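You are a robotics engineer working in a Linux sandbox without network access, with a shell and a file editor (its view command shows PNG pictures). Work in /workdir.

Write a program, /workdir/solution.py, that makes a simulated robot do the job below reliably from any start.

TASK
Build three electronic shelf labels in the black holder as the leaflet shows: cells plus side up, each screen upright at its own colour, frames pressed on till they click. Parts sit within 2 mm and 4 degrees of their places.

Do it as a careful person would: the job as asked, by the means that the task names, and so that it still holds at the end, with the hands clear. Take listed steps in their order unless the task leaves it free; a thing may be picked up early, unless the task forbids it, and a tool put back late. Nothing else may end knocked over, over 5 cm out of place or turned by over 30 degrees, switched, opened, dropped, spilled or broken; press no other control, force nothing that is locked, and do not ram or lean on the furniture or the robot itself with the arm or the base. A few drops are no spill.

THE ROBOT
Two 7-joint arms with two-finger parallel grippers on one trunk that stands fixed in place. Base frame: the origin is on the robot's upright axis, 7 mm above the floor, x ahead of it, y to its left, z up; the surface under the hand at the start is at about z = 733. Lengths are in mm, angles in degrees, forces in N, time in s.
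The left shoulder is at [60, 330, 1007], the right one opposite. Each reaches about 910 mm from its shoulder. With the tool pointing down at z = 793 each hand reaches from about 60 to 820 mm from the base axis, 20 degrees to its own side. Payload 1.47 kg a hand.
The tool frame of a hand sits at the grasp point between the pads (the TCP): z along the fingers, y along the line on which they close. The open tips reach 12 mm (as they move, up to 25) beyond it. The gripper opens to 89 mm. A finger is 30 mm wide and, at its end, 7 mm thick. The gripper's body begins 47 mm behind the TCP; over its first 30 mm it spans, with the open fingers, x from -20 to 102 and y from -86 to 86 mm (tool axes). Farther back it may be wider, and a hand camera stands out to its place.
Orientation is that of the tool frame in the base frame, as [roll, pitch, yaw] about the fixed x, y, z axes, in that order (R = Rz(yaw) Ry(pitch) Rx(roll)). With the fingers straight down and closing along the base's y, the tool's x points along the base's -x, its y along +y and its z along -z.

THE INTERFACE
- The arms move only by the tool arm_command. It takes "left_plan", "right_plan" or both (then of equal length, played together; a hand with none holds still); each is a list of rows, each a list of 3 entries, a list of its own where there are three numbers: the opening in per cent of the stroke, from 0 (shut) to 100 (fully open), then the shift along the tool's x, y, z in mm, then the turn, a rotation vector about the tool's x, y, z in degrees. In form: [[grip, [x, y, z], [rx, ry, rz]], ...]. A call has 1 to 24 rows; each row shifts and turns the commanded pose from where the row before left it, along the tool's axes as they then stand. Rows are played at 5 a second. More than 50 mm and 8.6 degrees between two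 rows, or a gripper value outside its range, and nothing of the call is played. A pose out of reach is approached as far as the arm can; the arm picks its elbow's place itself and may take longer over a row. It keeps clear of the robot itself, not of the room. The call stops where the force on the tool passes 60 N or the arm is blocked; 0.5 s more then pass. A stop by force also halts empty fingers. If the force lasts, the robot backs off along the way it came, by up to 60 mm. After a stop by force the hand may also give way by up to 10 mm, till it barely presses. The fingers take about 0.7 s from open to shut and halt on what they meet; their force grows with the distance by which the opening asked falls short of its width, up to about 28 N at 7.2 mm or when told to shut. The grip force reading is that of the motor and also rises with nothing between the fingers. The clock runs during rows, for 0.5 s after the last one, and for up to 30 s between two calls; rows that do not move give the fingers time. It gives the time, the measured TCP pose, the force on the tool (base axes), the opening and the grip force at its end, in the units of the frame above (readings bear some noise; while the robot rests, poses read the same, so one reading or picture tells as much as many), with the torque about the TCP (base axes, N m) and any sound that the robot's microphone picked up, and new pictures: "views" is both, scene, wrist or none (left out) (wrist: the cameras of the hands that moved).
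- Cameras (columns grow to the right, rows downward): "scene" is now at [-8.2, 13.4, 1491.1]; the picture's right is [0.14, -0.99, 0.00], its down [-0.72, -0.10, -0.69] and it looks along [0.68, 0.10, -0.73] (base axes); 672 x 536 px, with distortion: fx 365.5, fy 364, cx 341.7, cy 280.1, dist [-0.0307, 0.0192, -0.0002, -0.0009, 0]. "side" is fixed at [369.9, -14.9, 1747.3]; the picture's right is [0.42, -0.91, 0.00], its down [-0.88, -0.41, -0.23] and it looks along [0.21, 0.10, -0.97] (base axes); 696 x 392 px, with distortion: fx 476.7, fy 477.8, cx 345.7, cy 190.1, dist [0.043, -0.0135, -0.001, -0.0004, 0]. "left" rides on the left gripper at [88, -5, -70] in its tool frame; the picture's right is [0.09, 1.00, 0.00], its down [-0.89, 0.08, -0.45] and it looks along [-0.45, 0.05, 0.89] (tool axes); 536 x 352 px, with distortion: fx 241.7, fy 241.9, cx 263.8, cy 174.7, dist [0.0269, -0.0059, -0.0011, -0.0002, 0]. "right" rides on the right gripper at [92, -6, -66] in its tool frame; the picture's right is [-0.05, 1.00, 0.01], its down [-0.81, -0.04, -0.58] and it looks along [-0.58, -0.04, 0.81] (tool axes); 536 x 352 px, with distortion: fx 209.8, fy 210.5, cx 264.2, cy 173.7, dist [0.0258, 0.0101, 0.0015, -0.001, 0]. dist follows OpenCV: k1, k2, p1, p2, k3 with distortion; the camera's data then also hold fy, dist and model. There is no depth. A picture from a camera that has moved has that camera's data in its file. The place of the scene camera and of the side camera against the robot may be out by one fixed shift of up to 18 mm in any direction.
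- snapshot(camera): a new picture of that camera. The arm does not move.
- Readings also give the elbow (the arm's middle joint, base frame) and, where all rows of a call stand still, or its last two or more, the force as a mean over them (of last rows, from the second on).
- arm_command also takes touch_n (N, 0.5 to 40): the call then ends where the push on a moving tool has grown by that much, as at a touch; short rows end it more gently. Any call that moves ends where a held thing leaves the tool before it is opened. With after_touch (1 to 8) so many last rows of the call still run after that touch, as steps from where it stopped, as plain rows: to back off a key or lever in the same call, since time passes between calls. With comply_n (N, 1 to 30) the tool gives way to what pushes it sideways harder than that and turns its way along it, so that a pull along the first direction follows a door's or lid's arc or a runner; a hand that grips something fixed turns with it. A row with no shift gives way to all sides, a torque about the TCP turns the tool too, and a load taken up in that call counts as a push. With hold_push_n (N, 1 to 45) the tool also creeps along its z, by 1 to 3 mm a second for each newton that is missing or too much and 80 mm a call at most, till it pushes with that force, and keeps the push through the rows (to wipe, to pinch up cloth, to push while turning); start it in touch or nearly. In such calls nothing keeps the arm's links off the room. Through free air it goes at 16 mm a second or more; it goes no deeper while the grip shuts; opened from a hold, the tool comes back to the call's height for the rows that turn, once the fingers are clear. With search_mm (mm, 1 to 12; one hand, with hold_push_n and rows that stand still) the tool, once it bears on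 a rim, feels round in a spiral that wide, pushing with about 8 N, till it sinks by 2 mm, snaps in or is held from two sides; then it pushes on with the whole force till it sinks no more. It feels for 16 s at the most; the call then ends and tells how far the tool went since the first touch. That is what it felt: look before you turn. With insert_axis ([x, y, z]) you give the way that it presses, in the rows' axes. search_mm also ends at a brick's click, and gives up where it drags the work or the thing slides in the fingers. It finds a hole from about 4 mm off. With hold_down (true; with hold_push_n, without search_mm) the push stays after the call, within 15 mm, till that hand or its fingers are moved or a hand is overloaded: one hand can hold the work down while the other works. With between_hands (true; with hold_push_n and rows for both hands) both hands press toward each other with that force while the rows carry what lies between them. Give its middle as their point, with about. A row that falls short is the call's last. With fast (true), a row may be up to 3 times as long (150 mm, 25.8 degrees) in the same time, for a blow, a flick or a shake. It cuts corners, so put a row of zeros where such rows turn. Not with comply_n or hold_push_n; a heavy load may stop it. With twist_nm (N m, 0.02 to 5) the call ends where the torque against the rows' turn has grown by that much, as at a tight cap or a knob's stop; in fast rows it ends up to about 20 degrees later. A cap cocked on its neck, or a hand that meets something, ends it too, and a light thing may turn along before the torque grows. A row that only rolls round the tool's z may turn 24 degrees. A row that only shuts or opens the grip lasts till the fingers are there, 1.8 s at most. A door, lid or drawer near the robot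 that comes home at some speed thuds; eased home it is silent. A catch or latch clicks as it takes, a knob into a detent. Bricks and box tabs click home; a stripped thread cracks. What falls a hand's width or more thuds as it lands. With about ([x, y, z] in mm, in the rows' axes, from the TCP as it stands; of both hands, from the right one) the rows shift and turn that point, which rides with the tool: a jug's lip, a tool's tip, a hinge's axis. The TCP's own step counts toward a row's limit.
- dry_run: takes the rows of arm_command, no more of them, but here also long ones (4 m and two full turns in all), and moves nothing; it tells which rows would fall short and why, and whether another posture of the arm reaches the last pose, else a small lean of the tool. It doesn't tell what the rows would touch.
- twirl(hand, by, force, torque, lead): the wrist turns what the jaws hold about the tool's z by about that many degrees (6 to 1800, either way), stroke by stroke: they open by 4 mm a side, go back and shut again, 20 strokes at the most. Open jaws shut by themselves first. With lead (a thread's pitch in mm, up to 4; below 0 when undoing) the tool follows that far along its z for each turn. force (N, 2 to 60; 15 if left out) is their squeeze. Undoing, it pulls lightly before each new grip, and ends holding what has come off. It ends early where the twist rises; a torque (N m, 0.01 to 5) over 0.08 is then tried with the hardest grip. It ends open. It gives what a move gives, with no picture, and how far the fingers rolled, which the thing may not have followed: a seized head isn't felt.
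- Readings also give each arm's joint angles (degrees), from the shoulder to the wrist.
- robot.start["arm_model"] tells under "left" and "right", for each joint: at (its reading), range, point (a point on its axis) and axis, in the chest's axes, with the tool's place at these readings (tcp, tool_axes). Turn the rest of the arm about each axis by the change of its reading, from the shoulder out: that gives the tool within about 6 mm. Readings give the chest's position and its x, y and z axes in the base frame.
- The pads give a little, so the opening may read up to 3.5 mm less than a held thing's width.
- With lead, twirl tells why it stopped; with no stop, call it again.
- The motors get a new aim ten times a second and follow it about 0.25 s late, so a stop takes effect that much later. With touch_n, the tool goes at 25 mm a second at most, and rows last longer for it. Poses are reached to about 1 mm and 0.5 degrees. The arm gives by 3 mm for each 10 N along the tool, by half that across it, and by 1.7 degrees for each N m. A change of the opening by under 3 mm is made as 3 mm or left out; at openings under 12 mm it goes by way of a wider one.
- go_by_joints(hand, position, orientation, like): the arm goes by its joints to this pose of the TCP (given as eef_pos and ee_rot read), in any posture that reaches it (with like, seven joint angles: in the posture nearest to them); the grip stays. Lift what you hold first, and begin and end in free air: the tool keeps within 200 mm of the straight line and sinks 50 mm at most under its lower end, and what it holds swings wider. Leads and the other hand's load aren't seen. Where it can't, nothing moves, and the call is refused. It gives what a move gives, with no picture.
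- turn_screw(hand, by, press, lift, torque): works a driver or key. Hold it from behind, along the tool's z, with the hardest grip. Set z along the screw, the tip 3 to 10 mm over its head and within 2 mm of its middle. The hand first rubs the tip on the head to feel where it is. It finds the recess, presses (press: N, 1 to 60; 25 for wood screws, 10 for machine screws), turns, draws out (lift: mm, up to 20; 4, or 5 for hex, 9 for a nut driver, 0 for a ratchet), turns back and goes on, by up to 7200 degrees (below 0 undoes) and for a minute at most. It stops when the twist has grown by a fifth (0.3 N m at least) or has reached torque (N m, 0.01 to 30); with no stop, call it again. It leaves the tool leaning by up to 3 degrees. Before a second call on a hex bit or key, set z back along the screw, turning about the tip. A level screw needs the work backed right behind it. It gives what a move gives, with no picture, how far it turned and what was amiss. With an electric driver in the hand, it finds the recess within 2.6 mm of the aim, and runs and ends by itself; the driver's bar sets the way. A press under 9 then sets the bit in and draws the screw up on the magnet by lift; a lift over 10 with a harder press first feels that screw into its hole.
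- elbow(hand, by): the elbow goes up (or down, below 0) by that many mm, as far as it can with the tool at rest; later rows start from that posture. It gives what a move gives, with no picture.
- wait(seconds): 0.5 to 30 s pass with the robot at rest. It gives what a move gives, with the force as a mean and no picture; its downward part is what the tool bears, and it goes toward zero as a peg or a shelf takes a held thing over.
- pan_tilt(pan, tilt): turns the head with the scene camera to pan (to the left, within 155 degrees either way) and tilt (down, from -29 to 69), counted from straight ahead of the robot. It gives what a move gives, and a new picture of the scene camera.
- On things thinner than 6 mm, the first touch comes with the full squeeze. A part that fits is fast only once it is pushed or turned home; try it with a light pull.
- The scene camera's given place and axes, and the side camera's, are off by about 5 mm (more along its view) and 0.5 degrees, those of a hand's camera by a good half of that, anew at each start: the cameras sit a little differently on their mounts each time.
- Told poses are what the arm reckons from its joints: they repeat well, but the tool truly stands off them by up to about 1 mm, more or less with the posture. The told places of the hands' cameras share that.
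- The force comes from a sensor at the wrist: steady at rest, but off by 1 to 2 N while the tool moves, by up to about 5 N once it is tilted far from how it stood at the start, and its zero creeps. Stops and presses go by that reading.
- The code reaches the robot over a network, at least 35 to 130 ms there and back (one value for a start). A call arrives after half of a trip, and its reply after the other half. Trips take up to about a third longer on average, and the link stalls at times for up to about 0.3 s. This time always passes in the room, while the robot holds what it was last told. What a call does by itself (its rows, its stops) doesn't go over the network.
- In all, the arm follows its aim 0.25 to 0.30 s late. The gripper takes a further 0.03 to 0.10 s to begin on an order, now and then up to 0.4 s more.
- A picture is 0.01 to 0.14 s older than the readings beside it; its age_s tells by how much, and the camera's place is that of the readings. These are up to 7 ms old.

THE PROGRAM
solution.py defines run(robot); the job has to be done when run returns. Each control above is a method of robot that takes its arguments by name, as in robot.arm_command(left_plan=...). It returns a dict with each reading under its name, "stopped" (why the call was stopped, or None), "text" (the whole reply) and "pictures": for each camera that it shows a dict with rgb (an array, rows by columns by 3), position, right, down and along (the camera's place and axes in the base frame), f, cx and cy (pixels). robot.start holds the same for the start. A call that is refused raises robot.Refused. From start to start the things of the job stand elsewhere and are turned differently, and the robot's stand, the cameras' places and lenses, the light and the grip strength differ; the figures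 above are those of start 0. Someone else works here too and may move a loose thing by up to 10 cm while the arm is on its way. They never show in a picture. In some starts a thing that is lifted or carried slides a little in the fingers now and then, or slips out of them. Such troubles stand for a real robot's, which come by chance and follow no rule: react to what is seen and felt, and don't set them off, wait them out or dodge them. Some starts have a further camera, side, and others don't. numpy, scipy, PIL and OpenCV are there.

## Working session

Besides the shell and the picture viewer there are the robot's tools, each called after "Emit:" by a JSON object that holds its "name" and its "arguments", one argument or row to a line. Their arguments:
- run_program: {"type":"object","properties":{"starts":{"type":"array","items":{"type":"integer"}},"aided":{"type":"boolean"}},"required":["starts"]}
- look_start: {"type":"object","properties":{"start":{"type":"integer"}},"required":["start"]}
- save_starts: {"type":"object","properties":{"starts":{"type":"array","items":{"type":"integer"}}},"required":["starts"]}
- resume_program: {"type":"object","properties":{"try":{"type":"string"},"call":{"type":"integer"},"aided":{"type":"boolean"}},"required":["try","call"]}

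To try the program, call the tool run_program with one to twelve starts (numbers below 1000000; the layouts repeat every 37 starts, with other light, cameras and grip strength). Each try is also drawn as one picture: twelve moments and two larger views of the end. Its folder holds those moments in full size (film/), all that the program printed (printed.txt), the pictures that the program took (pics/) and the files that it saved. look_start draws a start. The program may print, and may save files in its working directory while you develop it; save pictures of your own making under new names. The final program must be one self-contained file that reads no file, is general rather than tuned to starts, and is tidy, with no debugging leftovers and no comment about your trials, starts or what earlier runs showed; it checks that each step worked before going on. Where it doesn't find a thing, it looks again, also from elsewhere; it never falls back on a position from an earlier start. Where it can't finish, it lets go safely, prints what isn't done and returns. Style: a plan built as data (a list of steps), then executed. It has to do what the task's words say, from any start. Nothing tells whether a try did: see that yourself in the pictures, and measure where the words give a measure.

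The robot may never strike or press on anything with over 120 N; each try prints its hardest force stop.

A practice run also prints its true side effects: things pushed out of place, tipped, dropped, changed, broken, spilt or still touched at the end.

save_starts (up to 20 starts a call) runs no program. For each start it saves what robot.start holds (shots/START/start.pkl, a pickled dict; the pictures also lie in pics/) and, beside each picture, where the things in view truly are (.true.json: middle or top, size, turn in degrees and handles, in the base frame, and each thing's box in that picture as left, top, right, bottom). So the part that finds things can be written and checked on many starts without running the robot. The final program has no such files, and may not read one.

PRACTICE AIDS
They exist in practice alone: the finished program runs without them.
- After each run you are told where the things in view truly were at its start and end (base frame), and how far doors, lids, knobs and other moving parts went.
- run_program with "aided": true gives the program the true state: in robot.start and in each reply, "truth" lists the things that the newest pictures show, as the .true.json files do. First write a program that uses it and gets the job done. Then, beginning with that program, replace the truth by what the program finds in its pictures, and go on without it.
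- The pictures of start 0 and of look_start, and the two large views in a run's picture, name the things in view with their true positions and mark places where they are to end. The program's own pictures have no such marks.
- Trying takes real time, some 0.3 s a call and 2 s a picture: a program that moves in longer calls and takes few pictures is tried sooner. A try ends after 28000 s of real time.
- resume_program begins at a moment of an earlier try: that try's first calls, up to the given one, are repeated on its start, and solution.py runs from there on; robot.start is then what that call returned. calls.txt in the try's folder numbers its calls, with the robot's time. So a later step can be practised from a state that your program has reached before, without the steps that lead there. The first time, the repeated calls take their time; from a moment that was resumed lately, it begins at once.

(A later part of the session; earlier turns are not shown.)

Emit:
{"name": "run_program", "arguments": {
  "starts": [421,428,435,437,440,466,468,470,471,473,478,494]
}}

```text
start 421: the program ran to its end; ended at 1113 s after 800 calls; force stops 0; side effects: none; picture: runs/051_start421/film.png
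truly, at the start (base frame, mm): label back shell middle [497.0, -144.0, 747.0], turned -140.0 degrees; coin cell middle [576.0, -213.0, 758.0], turned -113.0 degrees; coin cell middle [354.0, -593.0, 758.0], turned 62.0 degrees; white price screen middle [469.0, -400.0, 758.0], turned 63.0 degrees; label back shell middle [450.0, -263.0, 747.0], turned -101.0 degrees; coin cell middle [639.0, -226.0, 758.0], turned 67.0 degrees; coin cell middle [404.0, -631.0, 758.0], turned 30.0 degrees; yellow price screen middle [501.0, -308.0, 758.0], turned -108.0 degrees; label back shell middle [361.0, -325.0, 747.0], turned -103.0 degrees; coin cell middle [696.0, -236.0, 758.0], turned 112.0 degrees; coin cell middle [448.0, -665.0, 758.0], turned 84.0 degrees; red price screen middle [427.0, -495.0, 758.0], turned -113.0 degrees; label front frame middle [339.0, -407.0, 745.0], turned -25.0 degrees; label front frame middle [270.0, -468.0, 745.0], turned -68.0 degrees; label front frame middle [238.0, -571.0, 745.0], turned -61.0 degrees; green header board middle [96.0, -711.0, 782.0], turned -113.0 degrees
truly, at the end (base frame, mm): label back shell middle [608.0, -366.0, 755.0], turned -123.0 degrees; coin cell middle [490.0, -550.0, 756.0], turned -143.0 degrees; coin cell middle [617.0, -353.0, 756.0], turned 88.0 degrees; white price screen middle [608.0, -366.0, 761.0], turned -122.0 degrees; label back shell middle [498.0, -537.0, 755.0], turned -123.0 degrees; coin cell middle [600.0, -379.0, 756.0], turned 40.0 degrees; coin cell middle [545.0, -464.0, 756.0], turned 57.0 degrees; yellow price screen middle [553.0, -451.0, 761.0], turned -122.0 degrees; label back shell middle [553.0, -451.0, 755.0], turned -123.0 degrees; coin cell middle [561.0, -438.0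, 756.0], turned 84.0 degrees; coin cell middle [507.0, -524.0, 756.0], turned 104.0 degrees; red price screen middle [498.0, -537.0, 761.0], turned -122.0 degrees; label front frame middle [498.0, -537.0, 763.0], turned -123.0 degrees; label front frame middle [553.0, -451.0, 763.0], turned 57.0 degrees; label front frame middle [608.0, -366.0, 763.0], turned -123.0 degrees; screen board middle [467.0, -401.0, 748.0], turned -112.0 degrees
press frame 2 home: the frame has left its seat
press frame 2 home: the fingers did not catch the part
press frame 2 home: the fingers did not catch the part
All three labels are built and their frames have clicked.

start 428: the program ran to its end; ended at 866 s after 626 calls; force stops 0; side effects: none; picture: runs/051_start428/film.png
truly, at the start (base frame, mm): label back shell middle [596.0, 198.0, 738.0], turned -90.0 degrees; coin cell middle [683.0, 224.0, 748.0], turned -143.0 degrees; coin cell middle [655.0, -219.0, 748.0], turned 89.0 degrees; white price screen middle [619.0, 88.0, 748.0], turned 113.0 degrees; label back shell middle [500.0, 111.0, 738.0], turned -98.0 degrees; coin cell middle [743.0, 210.0, 748.0], turned 99.0 degrees; coin cell middle [714.0, -226.0, 748.0], turned 100.0 degrees; yellow price screen middle [646.0, -20.0, 748.0], turned -72.0 degrees; label back shell middle [518.0, -17.0, 738.0], turned -110.0 degrees; coin cell middle [797.0, 197.0, 748.0], turned 76.0 degrees; coin cell middle [775.0, -228.0, 748.0], turned -103.0 degrees; red price screen middle [673.0, -112.0, 748.0], turned 118.0 degrees; label front frame middle [573.0, -123.0, 736.0], turned -79.0 degrees; label front frame middle [522.0, -252.0, 736.0], turned -97.0 degrees; label front frame middle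 [600.0, -295.0, 736.0], turned 73.0 degrees; green header board middle [551.0, -456.0, 775.0], turned -86.0 degrees
truly, at the end (base frame, mm): label back shell middle [744.0, 99.0, 747.0], turned -86.0 degrees; coin cell middle [745.0, 84.0, 747.0], turned -169.0 degrees; coin cell middle [761.0, -119.0, 747.0], turned 120.0 degrees; white price screen middle [744.0, 99.0, 753.0], turned -86.0 degrees; label back shell middle [751.0, -2.0, 747.0], turned -86.0 degrees; coin cell middle [743.0, 114.0, 747.0], turned 77.0 degrees; coin cell middle [759.0, -89.0, 747.0], turned 123.0 degrees; yellow price screen middle [751.0, -2.0, 753.0], turned -85.0 degrees; label back shell middle [760.0, -104.0, 747.0], turned -86.0 degrees; coin cell middle [751.0, 13.0, 747.0], turned 57.0 degrees; coin cell middle [752.0, -17.0, 747.0], turned -77.0 degrees; red price screen middle [760.0, -104.0, 753.0], turned -86.0 degrees; label front frame middle [744.0, 99.0, 754.0], turned -86.0 degrees; label front frame middle [751.0, -2.0, 754.0], turned -86.0 degrees; label front frame middle [760.0, -104.0, 754.0], turned 94.0 degrees; green header board middle [551.0, -456.0, 775.0], turned -86.0 degrees
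All three labels are built and their frames have clicked.

start 435: the program ran to its end; ended at 1032 s after 688 calls; force stops 0; side effects: none; picture: runs/051_start435/film.png
truly, at the start (base frame, mm): label back shell middle [424.0, 180.0, 745.0], turned -94.0 degrees; coin cell middle [589.0, 162.0, 756.0], turned 124.0 degrees; coin cell middle [610.0, -258.0, 756.0], turned -122.0 degrees; white price screen middle [523.0, 27.0, 756.0], turned 75.0 degrees; label back shell middle [445.0, 60.0, 745.0], turned -85.0 degrees; coin cell middle [645.0, 172.0, 756.0], turned -98.0 degrees; coin cell middle [663.0, -267.0, 756.0], turned 114.0 degrees; yellow price screen middle [552.0, -74.0, 756.0], turned 80.0 degrees; label back shell middle [436.0, -64.0, 745.0], turned -106.0 degrees; coin cell middle [696.0, 178.0, 756.0], turned -65.0 degrees; coin cell middle [719.0, -273.0, 756.0], turned -118.0 degrees; red price screen middle [584.0, -170.0, 756.0], turned 116.0 degrees; label front frame middle [435.0, -203.0, 743.0], turned 142.0 degrees; label front frame middle [456.0, -314.0, 743.0], turned -125.0 degrees; label front frame middle [537.0, -290.0, 743.0], turned -84.0 degrees; cell board middle [645.0, 169.0, 746.0], turned -81.0 degrees
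truly, at the end (base frame, mm): label back shell middle [675.0, -38.0, 754.0], turned -88.0 degrees; coin cell middle [678.0, -124.0, 754.0], turned 100.0 degrees; coin cell middle [674.0, -22.0, 754.0], turned -97.0 degrees; white price screen middle [671.0, 66.0, 759.0], turned -87.0 degrees; label back shell middle [679.0, -139.0, 754.0], turned -88.0 degrees; coin cell middle [671.0, 50.0, 754.0], turned -122.0 degrees; coin cell middle [679.0, -155.0, 754.0], turned 138.0 degrees; yellow price screen middle [675.0, -38.0, 759.0], turned -88.0 degrees; label back shell middle [670.0, 66.0, 754.0], turned -88.0 degrees; coin cell middle [670.0, 81.0, 754.0], turned -86.0 degrees; coin cell middle [675.0, -53.0, 754.0], turned -96.0 degrees; red price screen middle [679.0, -139.0, 759.0], turned -88.0 degrees; label front frame middle [679.0, -139.0, 761.0], turned 92.0 degrees; label front frame middle [670.0, 66.0, 761.0], turned -88.0 degrees; label front frame middle [675.0, -38.0, 761.0], turned -88.0 degrees; green header board middle [454.0, -489.0, 778.0], turned -94.0 degrees
All three labels are built and their frames have clicked.

start 437: the program ran to its end; ended at 884 s after 618 calls; force stops 0; side effects: none; picture: runs/051_start437/film.png
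truly, at the start (base frame, mm): label back shell middle [500.0, 127.0, 736.0], turned -99.0 degrees; coin cell middle [618.0, 108.0, 747.0], turned -63.0 degrees; coin cell middle [629.0, -318.0, 747.0], turned 62.0 degrees; white price screen middle [593.0, -200.0, 749.0], turned 76.0 degrees; label back shell middle [483.0, 9.0, 736.0], turned -117.0 degrees; coin cell middle [673.0, 107.0, 747.0], turned -82.0 degrees; coin cell middle [677.0, -338.0, 747.0], turned -114.0 degrees; yellow price screen middle [641.0, -2.0, 749.0], turned -105.0 degrees; label back shell middle [482.0, -105.0, 736.0], turned -91.0 degrees; coin cell middle [729.0, 112.0, 747.0], turned 107.0 degrees; coin cell middle [733.0, -360.0, 747.0], turned -132.0 degrees; red price screen middle [619.0, -103.0, 749.0], turned -87.0 degrees; label front frame middle [498.0, -202.0, 735.0], turned -90.0 degrees; label front frame middle [463.0, -356.0, 735.0], turned -104.0 degrees; label front frame middle [554.0, -326.0, 735.0], turned -91.0 degrees; thumb nut middle [581.0, -416.0, 737.0], turned -47.0 degrees
truly, at the end (base frame, mm): label back shell middle [704.0, -199.0, 744.0], turned -93.0 degrees; coin cell middle [705.0, -184.0, 745.0], turned -88.0 degrees; coin cell middle [703.0, -213.0, 745.0], turned 90.0 degrees; white price screen middle [714.0, -7.0, 750.0], turned -93.0 degrees; label back shell middle [715.0, -7.0, 744.0], turned -93.0 degrees; coin cell middle [714.0, -21.0, 745.0], turned -104.0 degrees; coin cell middle [709.0, -117.0, 745.0], turned -87.0 degrees; yellow price screen middle [710.0, -103.0, 750.0], turned -93.0 degrees; label back shell middle [710.0, -103.0, 744.0], turned -93.0 degrees; coin cell middle [716.0, 7.0, 745.0], turned 84.0 degrees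; coin cell middle [711.0, -88.0, 745.0], turned -100.0 degrees; red price screen middle [705.0, -199.0, 750.0], turned -93.0 degrees; label front frame middle [704.0, -199.0, 752.0], turned -93.0 degrees; label front frame middle [710.0, -103.0, 752.0], turned -93.0 degrees; label front frame middle [715.0, -7.0, 752.0], turned -94.0 degrees; green header board middle [447.0, -553.0, 771.0], turned -96.0 degrees
All three labels are built and their frames have clicked.

start 440: the program ran to its end; ended at 818 s after 629 calls; force stops 1, the hardest at 60 N; side effects: none; picture: runs/051_start440/film.png
truly, at the start (base frame, mm): label back shell middle [548.0, -115.0, 745.0], turned -120.0 degrees; coin cell middle [630.0, -153.0, 757.0], turned -142.0 degrees; coin cell middle [451.0, -577.0, 757.0], turned -138.0 degrees; white price screen middle [473.0, -419.0, 756.0], turned -105.0 degrees; label back shell middle [456.0, -228.0, 745.0], turned -114.0 degrees; coin cell middle [665.0, -207.0, 757.0], turned -136.0 degrees; coin cell middle [489.0, -627.0, 757.0], turned -132.0 degrees; yellow price screen middle [567.0, -245.0, 756.0], turned -146.0 degrees; label back shell middle [403.0, -359.0, 745.0], turned -108.0 degrees; coin cell middle [701.0, -252.0, 757.0], turned 45.0 degrees; coin cell middle [518.0, -676.0, 757.0], turned 53.0 degrees; red price screen middle [521.0, -329.0, 756.0], turned -117.0 degrees; label front frame middle [337.0, -416.0, 743.0], turned 146.0 degrees; label front frame middle [372.0, -525.0, 743.0], turned 0.0 degrees; label front frame middle [314.0, -597.0, 743.0], turned 154.0 degrees; sign post middle [395.0, -706.0, 822.0], turned -123.0 degrees
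truly, at the end (base frame, mm): label back shell middle [654.0, -356.0, 753.0], turned -121.0 degrees; coin cell middle [597.0, -452.0, 754.0], turned -178.0 degrees; coin cell middle [547.0, -536.0, 754.0], turned -112.0 degrees; white price screen middle [653.0, -357.0, 759.0], turned -121.0 degrees; label back shell middle [604.0, -440.0, 753.0], turned -120.0 degrees; coin cell middle [561.0, -512.0, 754.0], turned -165.0 degrees; coin cell middle [661.0, -344.0, 754.0], turned -108.0 degrees; yellow price screen middle [604.0, -439.0, 759.0], turned -121.0 degrees; label back shell middle [554.0, -524.0, 753.0], turned -121.0 degrees; coin cell middle [612.0, -427.0, 754.0], turned 27.0 degrees; coin cell middle [646.0, -369.0, 754.0], turned 77.0 degrees; red price screen middle [555.0, -524.0, 759.0], turned -121.0 degrees; label front frame middle [654.0, -356.0, 761.0], turned -121.0 degrees; label front frame middle [554.0, -524.0, 761.0], turned 59.0 degrees; label front frame middle [604.0, -440.0, 761.0], turned -120.0 degrees; screen board middle [524.0, -331.0, 746.0], turned -118.0 degrees
All three labels are built and their frames have clicked.

start 466: the program ran to its end; ended at 943 s after 654 calls; force stops 0; side effects: none; picture: runs/051_start466/film.png
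truly, at the start (base frame, mm): label back shell middle [364.0, -155.0, 741.0], turned 96.0 degrees; coin cell middle [671.0, 232.0, 753.0], turned 84.0 degrees; coin cell middle [497.0, -239.0, 753.0], turned 87.0 degrees; white price screen middle [541.0, 215.0, 753.0], turned -78.0 degrees; label back shell middle [448.0, 191.0, 741.0], turned -90.0 degrees; coin cell middle [727.0, 214.0, 753.0], turned 38.0 degrees; coin cell middle [554.0, -235.0, 753.0], turned -99.0 degrees; yellow price screen middle [504.0, 17.0, 753.0], turned 81.0 degrees; label back shell middle [470.0, -92.0, 741.0], turned 76.0 degrees; coin cell middle [784.0, 191.0, 753.0], turned 74.0 degrees; coin cell middle [615.0, -232.0, 753.0], turned -107.0 degrees; red price screen middle [523.0, 119.0, 753.0], turned -85.0 degrees; label front frame middle [380.0, -64.0, 739.0], turned 9.0 degrees; label front frame middle [487.0, 291.0, 739.0], turned 68.0 degrees; label front frame middle [415.0, 58.0, 739.0], turned 57.0 degrees; sign post middle [501.0, -326.0, 814.0], turned -92.0 degrees
truly, at the end (base frame, mm): label back shell middle [651.0, 13.0, 750.0], turned 76.0 degrees; coin cell middle [678.0, 127.0, 750.0], turned 60.0 degrees; coin cell middle [671.0, 98.0, 750.0], turned 121.0 degrees; white price screen middle [674.0, 112.0, 756.0], turned -103.0 degrees; label back shell middle [674.0, 112.0, 750.0], turned -104.0 degrees; coin cell middle [630.0, -69.0, 750.0], turned 13.0 degrees; coin cell middle [647.0, -2.0, 750.0], turned -70.0 degrees; yellow price screen middle [651.0, 13.0, 756.0], turned -104.0 degrees; label back shell middle [627.0, -84.0, 750.0], turned 76.0 degrees; coin cell middle [654.0, 28.0, 750.0], turned 50.0 degrees; coin cell middle [623.0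, -99.0, 750.0], turned -78.0 degrees; red price screen middle [627.0, -84.0, 756.0], turned -104.0 degrees; label front frame middle [674.0, 112.0, 758.0], turned 76.0 degrees; label front frame middle [627.0, -84.0, 758.0], turned 76.0 degrees; label front frame middle [651.0, 13.0, 758.0], turned 76.0 degrees; sign post middle [501.0, -326.0, 814.0], turned -92.0 degrees
All three labels are built and their frames have clicked.

start 468: the program ran to its end; ended at 933 s after 689 calls; force stops 0; side effects: none; picture: runs/051_start468/film.png
truly, at the start (base frame, mm): label back shell middle [518.0, 258.0, 748.0], turned -70.0 degrees; coin cell middle [608.0, 269.0, 759.0], turned 88.0 degrees; coin cell middle [593.0, -198.0, 759.0], turned 89.0 degrees; white price screen middle [575.0, -53.0, 760.0], turned -73.0 degrees; label back shell middle [469.0, 33.0, 748.0], turned 54.0 degrees; coin cell middle [671.0, 271.0, 759.0], turned -70.0 degrees; coin cell middle [648.0, -199.0, 759.0], turned -101.0 degrees; yellow price screen middle [574.0, 51.0, 760.0], turned -73.0 degrees; label back shell middle [512.0, -210.0, 748.0], turned 66.0 degrees; coin cell middle [725.0, 273.0, 759.0], turned -59.0 degrees; coin cell middle [704.0, -200.0, 759.0], turned -68.0 degrees; red price screen middle [571.0, 145.0, 760.0], turned 72.0 degrees; label front frame middle [455.0, -103.0, 747.0], turned -14.0 degrees; label front frame middle [418.0, -229.0, 747.0], turned -122.0 degrees; label front frame middle [478.0, 154.0, 747.0], turned -122.0 degrees; green header board middle [467.0, -367.0, 785.0], turned -97.0 degrees
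truly, at the end (base frame, mm): label back shell middle [684.0, 54.0, 757.0], turned -91.0 degrees; coin cell middle [684.0, 39.0, 757.0], turned 61.0 degrees; coin cell middle [686.0, 164.0, 757.0], turned 117.0 degrees; white price screen middle [686.0, 150.0, 762.0], turned -91.0 degrees; label back shell middle [686.0, 149.0, 757.0], turned 89.0 degrees; coin cell middle [685.0, 68.0, 757.0], turned -95.0 degrees; coin cell middle [682.0, -57.0, 757.0], turned -73.0 degrees; yellow price screen middle [684.0, 54.0, 762.0], turned -91.0 degrees; label back shell middle [682.0, -43.0, 757.0], turned 89.0 degrees; coin cell middle [686.0, 135.0, 757.0], turned -82.0 degrees; coin cell middle [683.0, -28.0, 757.0], turned -44.0 degrees; red price screen middle [681.0, -42.0, 762.0], turned -91.0 degrees; label front frame middle [682.0, -43.0, 764.0], turned -91.0 degrees; label front frame middle [686.0, 149.0, 764.0], turned -91.0 degrees; label front frame middle [684.0, 54.0, 764.0], turned -91.0 degrees; green header board middle [467.0, -367.0, 785.0], turned -97.0 degrees
All three labels are built and their frames have clicked.

start 470: the program ran to its end; ended at 855 s after 615 calls; force stops 0; side effects: none; picture: runs/051_start470/film.png
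truly, at the start (base frame, mm): label back shell middle [417.0, 124.0, 755.0], turned -113.0 degrees; coin cell middle [541.0, 113.0, 765.0], turned 72.0 degrees; coin cell middle [513.0, -359.0, 765.0], turned 107.0 degrees; white price screen middle [562.0, 25.0, 767.0], turned 42.0 degrees; label back shell middle [471.0, 48.0, 755.0], turned -109.0 degrees; coin cell middle [592.0, 112.0, 765.0], turned 87.0 degrees; coin cell middle [560.0, -343.0, 765.0], turned 125.0 degrees; yellow price screen middle [513.0, -152.0, 767.0], turned 87.0 degrees; label back shell middle [408.0, -350.0, 755.0], turned 112.0 degrees; coin cell middle [648.0, 116.0, 765.0], turned 95.0 degrees; coin cell middle [607.0, -316.0, 765.0], turned -53.0 degrees; red price screen middle [538.0, -68.0, 767.0], turned -114.0 degrees; label front frame middle [395.0, -171.0, 753.0], turned 68.0 degrees; label front frame middle [380.0, -48.0, 753.0], turned -97.0 degrees; label front frame middle [400.0, -260.0, 753.0], turned -151.0 degrees; sign post middle [557.0, -441.0, 835.0], turned -71.0 degrees
truly, at the end (base frame, mm): label back shell middle [641.0, -17.0, 762.0], turned -99.0 degrees; coin cell middle [629.0, -97.0, 763.0], turned 42.0 degrees; coin cell middle [614.0, -190.0, 763.0], turned 139.0 degrees; white price screen middle [641.0, -17.0, 768.0], turned -99.0 degrees; label back shell middle [627.0, -111.0, 762.0], turned -99.0 degrees; coin cell middle [639.0, -31.0, 763.0], turned 59.0 degrees; yellow price screen middle [627.0, -111.0, 768.0], turned -99.0 degrees; label back shell middle [612.0, -204.0, 762.0], turned -99.0 degrees; coin cell middle [643.0, -3.0, 763.0], turned 72.0 degrees; coin cell middle [610.0, -217.0, 763.0], turned -35.0 degrees;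 red price screen middle [612.0, -204.0, 768.0], turned -100.0 degrees; label front frame middle [641.0, -17.0, 770.0], turned 81.0 degrees; label front frame middle [612.0, -204.0, 770.0], turned -99.0 degrees; label front frame middle [627.0, -111.0, 770.0], turned -99.0 degrees; sign post middle [557.0, -441.0, 835.0], turned -71.0 degrees; green header board middle [316.0, -539.0, 787.0], turned -91.0 degrees
All three labels are built and their frames have clicked.

start 471: the program ran to its end; ended at 944 s after 642 calls; force stops 0; side effects: none; picture: runs/051_start471/film.png
truly, at the start (base frame, mm): label back shell middle [427.0, -265.0, 739.0], turned 74.0 degrees; coin cell middle [657.0, 160.0, 750.0], turned 58.0 degrees; coin cell middle [501.0, -259.0, 750.0], turned 83.0 degrees; white price screen middle [540.0, 14.0, 750.0], turned -126.0 degrees; label back shell middle [459.0, 60.0, 739.0], turned -121.0 degrees; coin cell middle [708.0, 134.0, 750.0], turned -107.0 degrees; coin cell middle [550.0, -281.0, 750.0], turned 73.0 degrees; yellow price screen middle [503.0, -74.0, 750.0], turned -102.0 degrees; label back shell middle [418.0, -49.0, 739.0], turned -117.0 degrees; coin cell middle [753.0, 99.0, 750.0], turned 69.0 degrees; coin cell middle [602.0, -298.0, 750.0], turned -92.0 degrees; red price screen middle [581.0, 95.0, 750.0], turned -94.0 degrees; label front frame middle [474.0, -174.0, 737.0], turned 161.0 degrees; label front frame middle [381.0, -192.0, 737.0], turned -114.0 degrees; label front frame middle [483.0, 207.0, 737.0], turned -113.0 degrees; sign post middle [527.0, -376.0, 817.0], turned -120.0 degrees
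truly, at the end (base frame, mm): label back shell middle [680.0, 23.0, 747.0], turned 76.0 degrees; coin cell middle [659.0, -55.0, 747.0], turned 31.0 degrees; coin cell middle [683.0, 37.0, 747.0], turned 112.0 degrees; white price screen middle [679.0, 24.0, 753.0], turned -104.0 degrees; label back shell middle [632.0, -164.0, 747.0], turned -104.0 degrees; coin cell middle [676.0, 9.0, 747.0], turned -131.0 degrees; coin cell middle [628.0, -178.0, 747.0], turned 102.0 degrees; yellow price screen middle [656.0, -69.0, 753.0], turned -104.0 degrees; label back shell middle [656.0, -69.0, 747.0], turned -104.0 degrees; coin cell middle [652.0, -84.0, 747.0], turned 50.0 degrees; coin cell middle [635.0, -150.0, 747.0], turned -67.0 degrees; red price screen middle [632.0, -164.0, 753.0], turned -105.0 degrees; label front frame middle [632.0, -164.0, 754.0], turned 76.0 degrees; label front frame middle [656.0, -69.0, 754.0], turned -104.0 degrees; label front frame middle [680.0, 23.0, 754.0], turned -104.0 degrees; sign post middle [527.0, -376.0, 817.0], turned -120.0 degrees
All three labels are built and their frames have clicked.

start 473: the program ran to its end; ended at 875 s after 639 calls; force stops 0; side effects: none; picture: runs/051_start473/film.png
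truly, at the start (base frame, mm): label back shell middle [471.0, 229.0, 737.0], turned -75.0 degrees; coin cell middle [605.0, 234.0, 747.0], turned -91.0 degrees; coin cell middle [580.0, -255.0, 747.0], turned -112.0 degrees; white price screen middle [543.0, 21.0, 748.0], turned 79.0 degrees; label back shell middle [446.0, 115.0, 737.0], turned -110.0 degrees; coin cell middle [663.0, 232.0, 747.0], turned -63.0 degrees; coin cell middle [633.0, -280.0, 747.0], turned 89.0 degrees; yellow price screen middle [555.0, 121.0, 748.0], turned -100.0 degrees; label back shell middle [454.0, 16.0, 737.0], turned -97.0 degrees; coin cell middle [715.0, 224.0, 747.0], turned -78.0 degrees; coin cell middle [683.0, -292.0, 747.0], turned -89.0 degrees; red price screen middle [542.0, -73.0, 748.0], turned 89.0 degrees; label front frame middle [403.0, -73.0, 735.0], turned 154.0 degrees; label front frame middle [330.0, -193.0, 735.0], turned 72.0 degrees; label front frame middle [464.0, -218.0, 735.0], turned -141.0 degrees; sign post middle [594.0, -356.0, 808.0], turned -105.0 degrees
truly, at the end (base frame, mm): label back shell middle [613.0, -115.0, 744.0], turned -102.0 degrees; coin cell middle [654.0, 82.0, 745.0], turned -123.0 degrees; coin cell middle [610.0, -129.0, 745.0], turned -92.0 degrees; white price screen middle [652.0, 68.0, 750.0], turned -101.0 degrees; label back shell middle [632.0, -24.0, 744.0], turned -102.0 degrees; coin cell middle [635.0, -9.0, 745.0], turned -96.0 degrees; coin cell middle [616.0, -101.0, 745.0], turned 112.0 degrees; yellow price screen middle [633.0, -23.0, 750.0], turned -101.0 degrees; label back shell middle [652.0, 68.0, 744.0], turned -102.0 degrees; coin cell middle [649.0, 55.0, 745.0], turned -104.0 degrees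; coin cell middle [630.0, -37.0, 745.0], turned -66.0 degrees; red price screen middle [613.0, -115.0, 750.0], turned -102.0 degrees; label front frame middle [613.0, -115.0, 752.0], turned 78.0 degrees; label front frame middle [632.0, -24.0, 752.0], turned 78.0 degrees; label front frame middle [652.0, 68.0, 752.0], turned -102.0 degrees; spacer sleeve middle [478.0, -417.0, 753.0], turned -95.0 degrees
All three labels are built and their frames have clicked.

start 478: the program ran to its end; ended at 945 s after 663 calls; force stops 0; side effects: none; picture: runs/051_start478/film.png
truly, at the start (base frame, mm): label back shell middle [465.0, 128.0, 755.0], turned -73.0 degrees; coin cell middle [600.0, 105.0, 766.0], turned -59.0 degrees; coin cell middle [649.0, -343.0, 766.0], turned 139.0 degrees; white price screen middle [546.0, 44.0, 768.0], turned 75.0 degrees; label back shell middle [437.0, 17.0, 755.0], turned -102.0 degrees; coin cell middle [652.0, 122.0, 766.0], turned -72.0 degrees; coin cell middle [703.0, -319.0, 766.0], turned 105.0 degrees; yellow price screen middle [515.0, -139.0, 768.0], turned -124.0 degrees; label back shell middle [428.0, -99.0, 755.0], turned -100.0 degrees; coin cell middle [702.0, 144.0, 766.0], turned 112.0 degrees; coin cell middle [748.0, -297.0, 766.0], turned -68.0 degrees; red price screen middle [527.0, -54.0, 768.0], turned 102.0 degrees; label front frame middle [425.0, -203.0, 753.0], turned 158.0 degrees; label front frame middle [451.0, -383.0, 753.0], turned -2.0 degrees; label front frame middle [576.0, -298.0, 753.0], turned 149.0 degrees; cell board middle [653.0, 125.0, 756.0], turned -70.0 degrees
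truly, at the end (base frame, mm): label back shell middle [675.0, -188.0, 764.0], turned -91.0 degrees; coin cell middle [677.0, -72.0, 764.0], turned -82.0 degrees; coin cell middle [678.0, -3.0, 764.0], turned 168.0 degrees; white price screen middle [678.0, 12.0, 769.0], turned -91.0 degrees; label back shell middle [678.0, 12.0, 764.0], turned -91.0 degrees; coin cell middle [676.0, -103.0, 764.0], turned -98.0 degrees; coin cell middle [675.0, -204.0, 764.0], turned 130.0 degrees; yellow price screen middle [676.0, -88.0, 769.0], turned -91.0 degrees; label back shell middle [676.0, -88.0, 764.0], turned -91.0 degrees; coin cell middle [678.0, 27.0, 764.0], turned 88.0 degrees; coin cell middle [676.0, -173.0, 764.0], turned -47.0 degrees; red price screen middle [675.0, -189.0, 769.0], turned -91.0 degrees; label front frame middle [678.0, 12.0, 771.0], turned 89.0 degrees; label front frame middle [675.0, -188.0, 771.0], turned 89.0 degrees; label front frame middle [676.0, -88.0, 771.0], turned 89.0 degrees; green header board middle [422.0, -522.0, 788.0], turned -98.0 degrees
All three labels are built and their frames have clicked.

start 494: the program ran to its end; ended at 889 s after 650 calls; force stops 0; side effects: none; picture: runs/051_start494/film.png
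truly, at the start (base frame, mm): label back shell middle [589.0, -109.0, 736.0], turned -10.0 degrees; coin cell middle [613.0, 314.0, 747.0], turned 86.0 degrees; coin cell middle [703.0, -136.0, 747.0], turned -96.0 degrees; white price screen middle [679.0, 99.0, 748.0], turned -90.0 degrees; label back shell middle [549.0, 202.0, 736.0], turned -92.0 degrees; coin cell middle [678.0, 308.0, 747.0], turned -84.0 degrees; coin cell middle [757.0, -156.0, 747.0], turned 76.0 degrees; yellow price screen middle [676.0, -3.0, 748.0], turned 105.0 degrees; label back shell middle [553.0, 85.0, 736.0], turned -99.0 degrees; coin cell middle [737.0, 300.0, 747.0], turned 90.0 degrees; coin cell middle [819.0, -177.0, 747.0], turned 72.0 degrees; red price screen middle [684.0, 210.0, 748.0], turned 113.0 degrees; label front frame middle [516.0, -66.0, 734.0], turned -99.0 degrees; label front frame middle [542.0, -177.0, 734.0], turned 7.0 degrees; label front frame middle [501.0, 289.0, 734.0], turned -81.0 degrees; thumb nut middle [626.0, -259.0, 737.0], turned -68.0 degrees
truly, at the end (base frame, mm): label back shell middle [760.0, 2.0, 744.0], turned -87.0 degrees; coin cell middle [756.0, 81.0, 744.0], turned -71.0 degrees; white price screen middle [750.0, 187.0, 749.0], turned -87.0 degrees; label back shell middle [756.0, 95.0, 744.0], turned -87.0 degrees; coin cell middle [755.0, 109.0, 744.0], turned -113.0 degrees; coin cell middle [761.0, -11.0, 744.0], turned 101.0 degrees; yellow price screen middle [756.0, 95.0, 749.0], turned -87.0 degrees; label back shell middle [750.0, 187.0, 744.0], turned -87.0 degrees; coin cell middle [751.0, 173.0, 744.0], turned 67.0 degrees; coin cell middle [760.0, 16.0, 744.0], turned 101.0 degrees; red price screen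 middle [760.0, 2.0, 749.0], turned -87.0 degrees; label front frame middle [760.0, 2.0, 751.0], turned -87.0 degrees; label front frame middle [756.0, 95.0, 751.0], turned 93.0 degrees; label front frame middle [750.0, 187.0, 751.0], turned -87.0 degrees; green header board middle [548.0, -384.0, 769.0], turned -86.0 degrees; header block middle [548.0, -384.0, 740.0], turned -86.0 degrees
All three labels are built and their frames have clicked.
```

```bash
cd /workdir && cmp solution.py final.py && wc -l solution.py && ls runs | tail -15 && ls runs/051_start421 && ls runs/051_start421/pics | wc -l && cat runs/051_start421/printed.txt && cat vw.py
```

```text
1481 solution.py
048_start390
049_start371
050_start384
051_start421
051_start428
051_start435
051_start437
051_start440
051_start466
051_start468
051_start470
051_start471
051_start473
051_start478
051_start494
calls.txt
film
film.png
pics
printed.txt
solution.py
228
press frame 2 home: the frame has left its seat
press frame 2 home: the fingers did not catch the part
press frame 2 home: the fingers did not catch the part
All three labels are built and their frames have clicked.
import cv2,numpy as np,pickle
def grid(ims,cols,path,scale=1.0,rgb=True):
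    ims=[i if i.ndim==3 else np.dstack([i]*3) for i in ims]
    ims=[np.clip(i,0,255).astype(np.uint8) for i in ims]
    if scale!=1: ims=[cv2.resize(i,None,fx=scale,fy=scale,interpolation=cv2.INTER_CUBIC if scale>1 else cv2.INTER_AREA) for i in ims]
    h=max(i.shape[0] for i in ims);w=max(i.shape[1] for i in ims)
    rows=(len(ims)+cols-1)//cols
    G=np.zeros((rows*h,cols*w,3),np.uint8)
    for k,i in enumerate(ims): G[k//cols*h:k//cols*h+i.shape[0],k%cols*w:k%cols*w+i.shape[1]]=i
    cv2.imwrite(path,G[...,::-1] if rgb else G)
def txt(im,t,c=(255,255,0),s=0.4):
    im=np.ascontiguousarray(np.clip(im,0,255).astype(np.uint8)).copy()
    if im.ndim==2: im=np.dstack([im]*3)
    cv2.putText(im,t,(2,11),0,s,c,1,cv2.LINE_AA); return im
```

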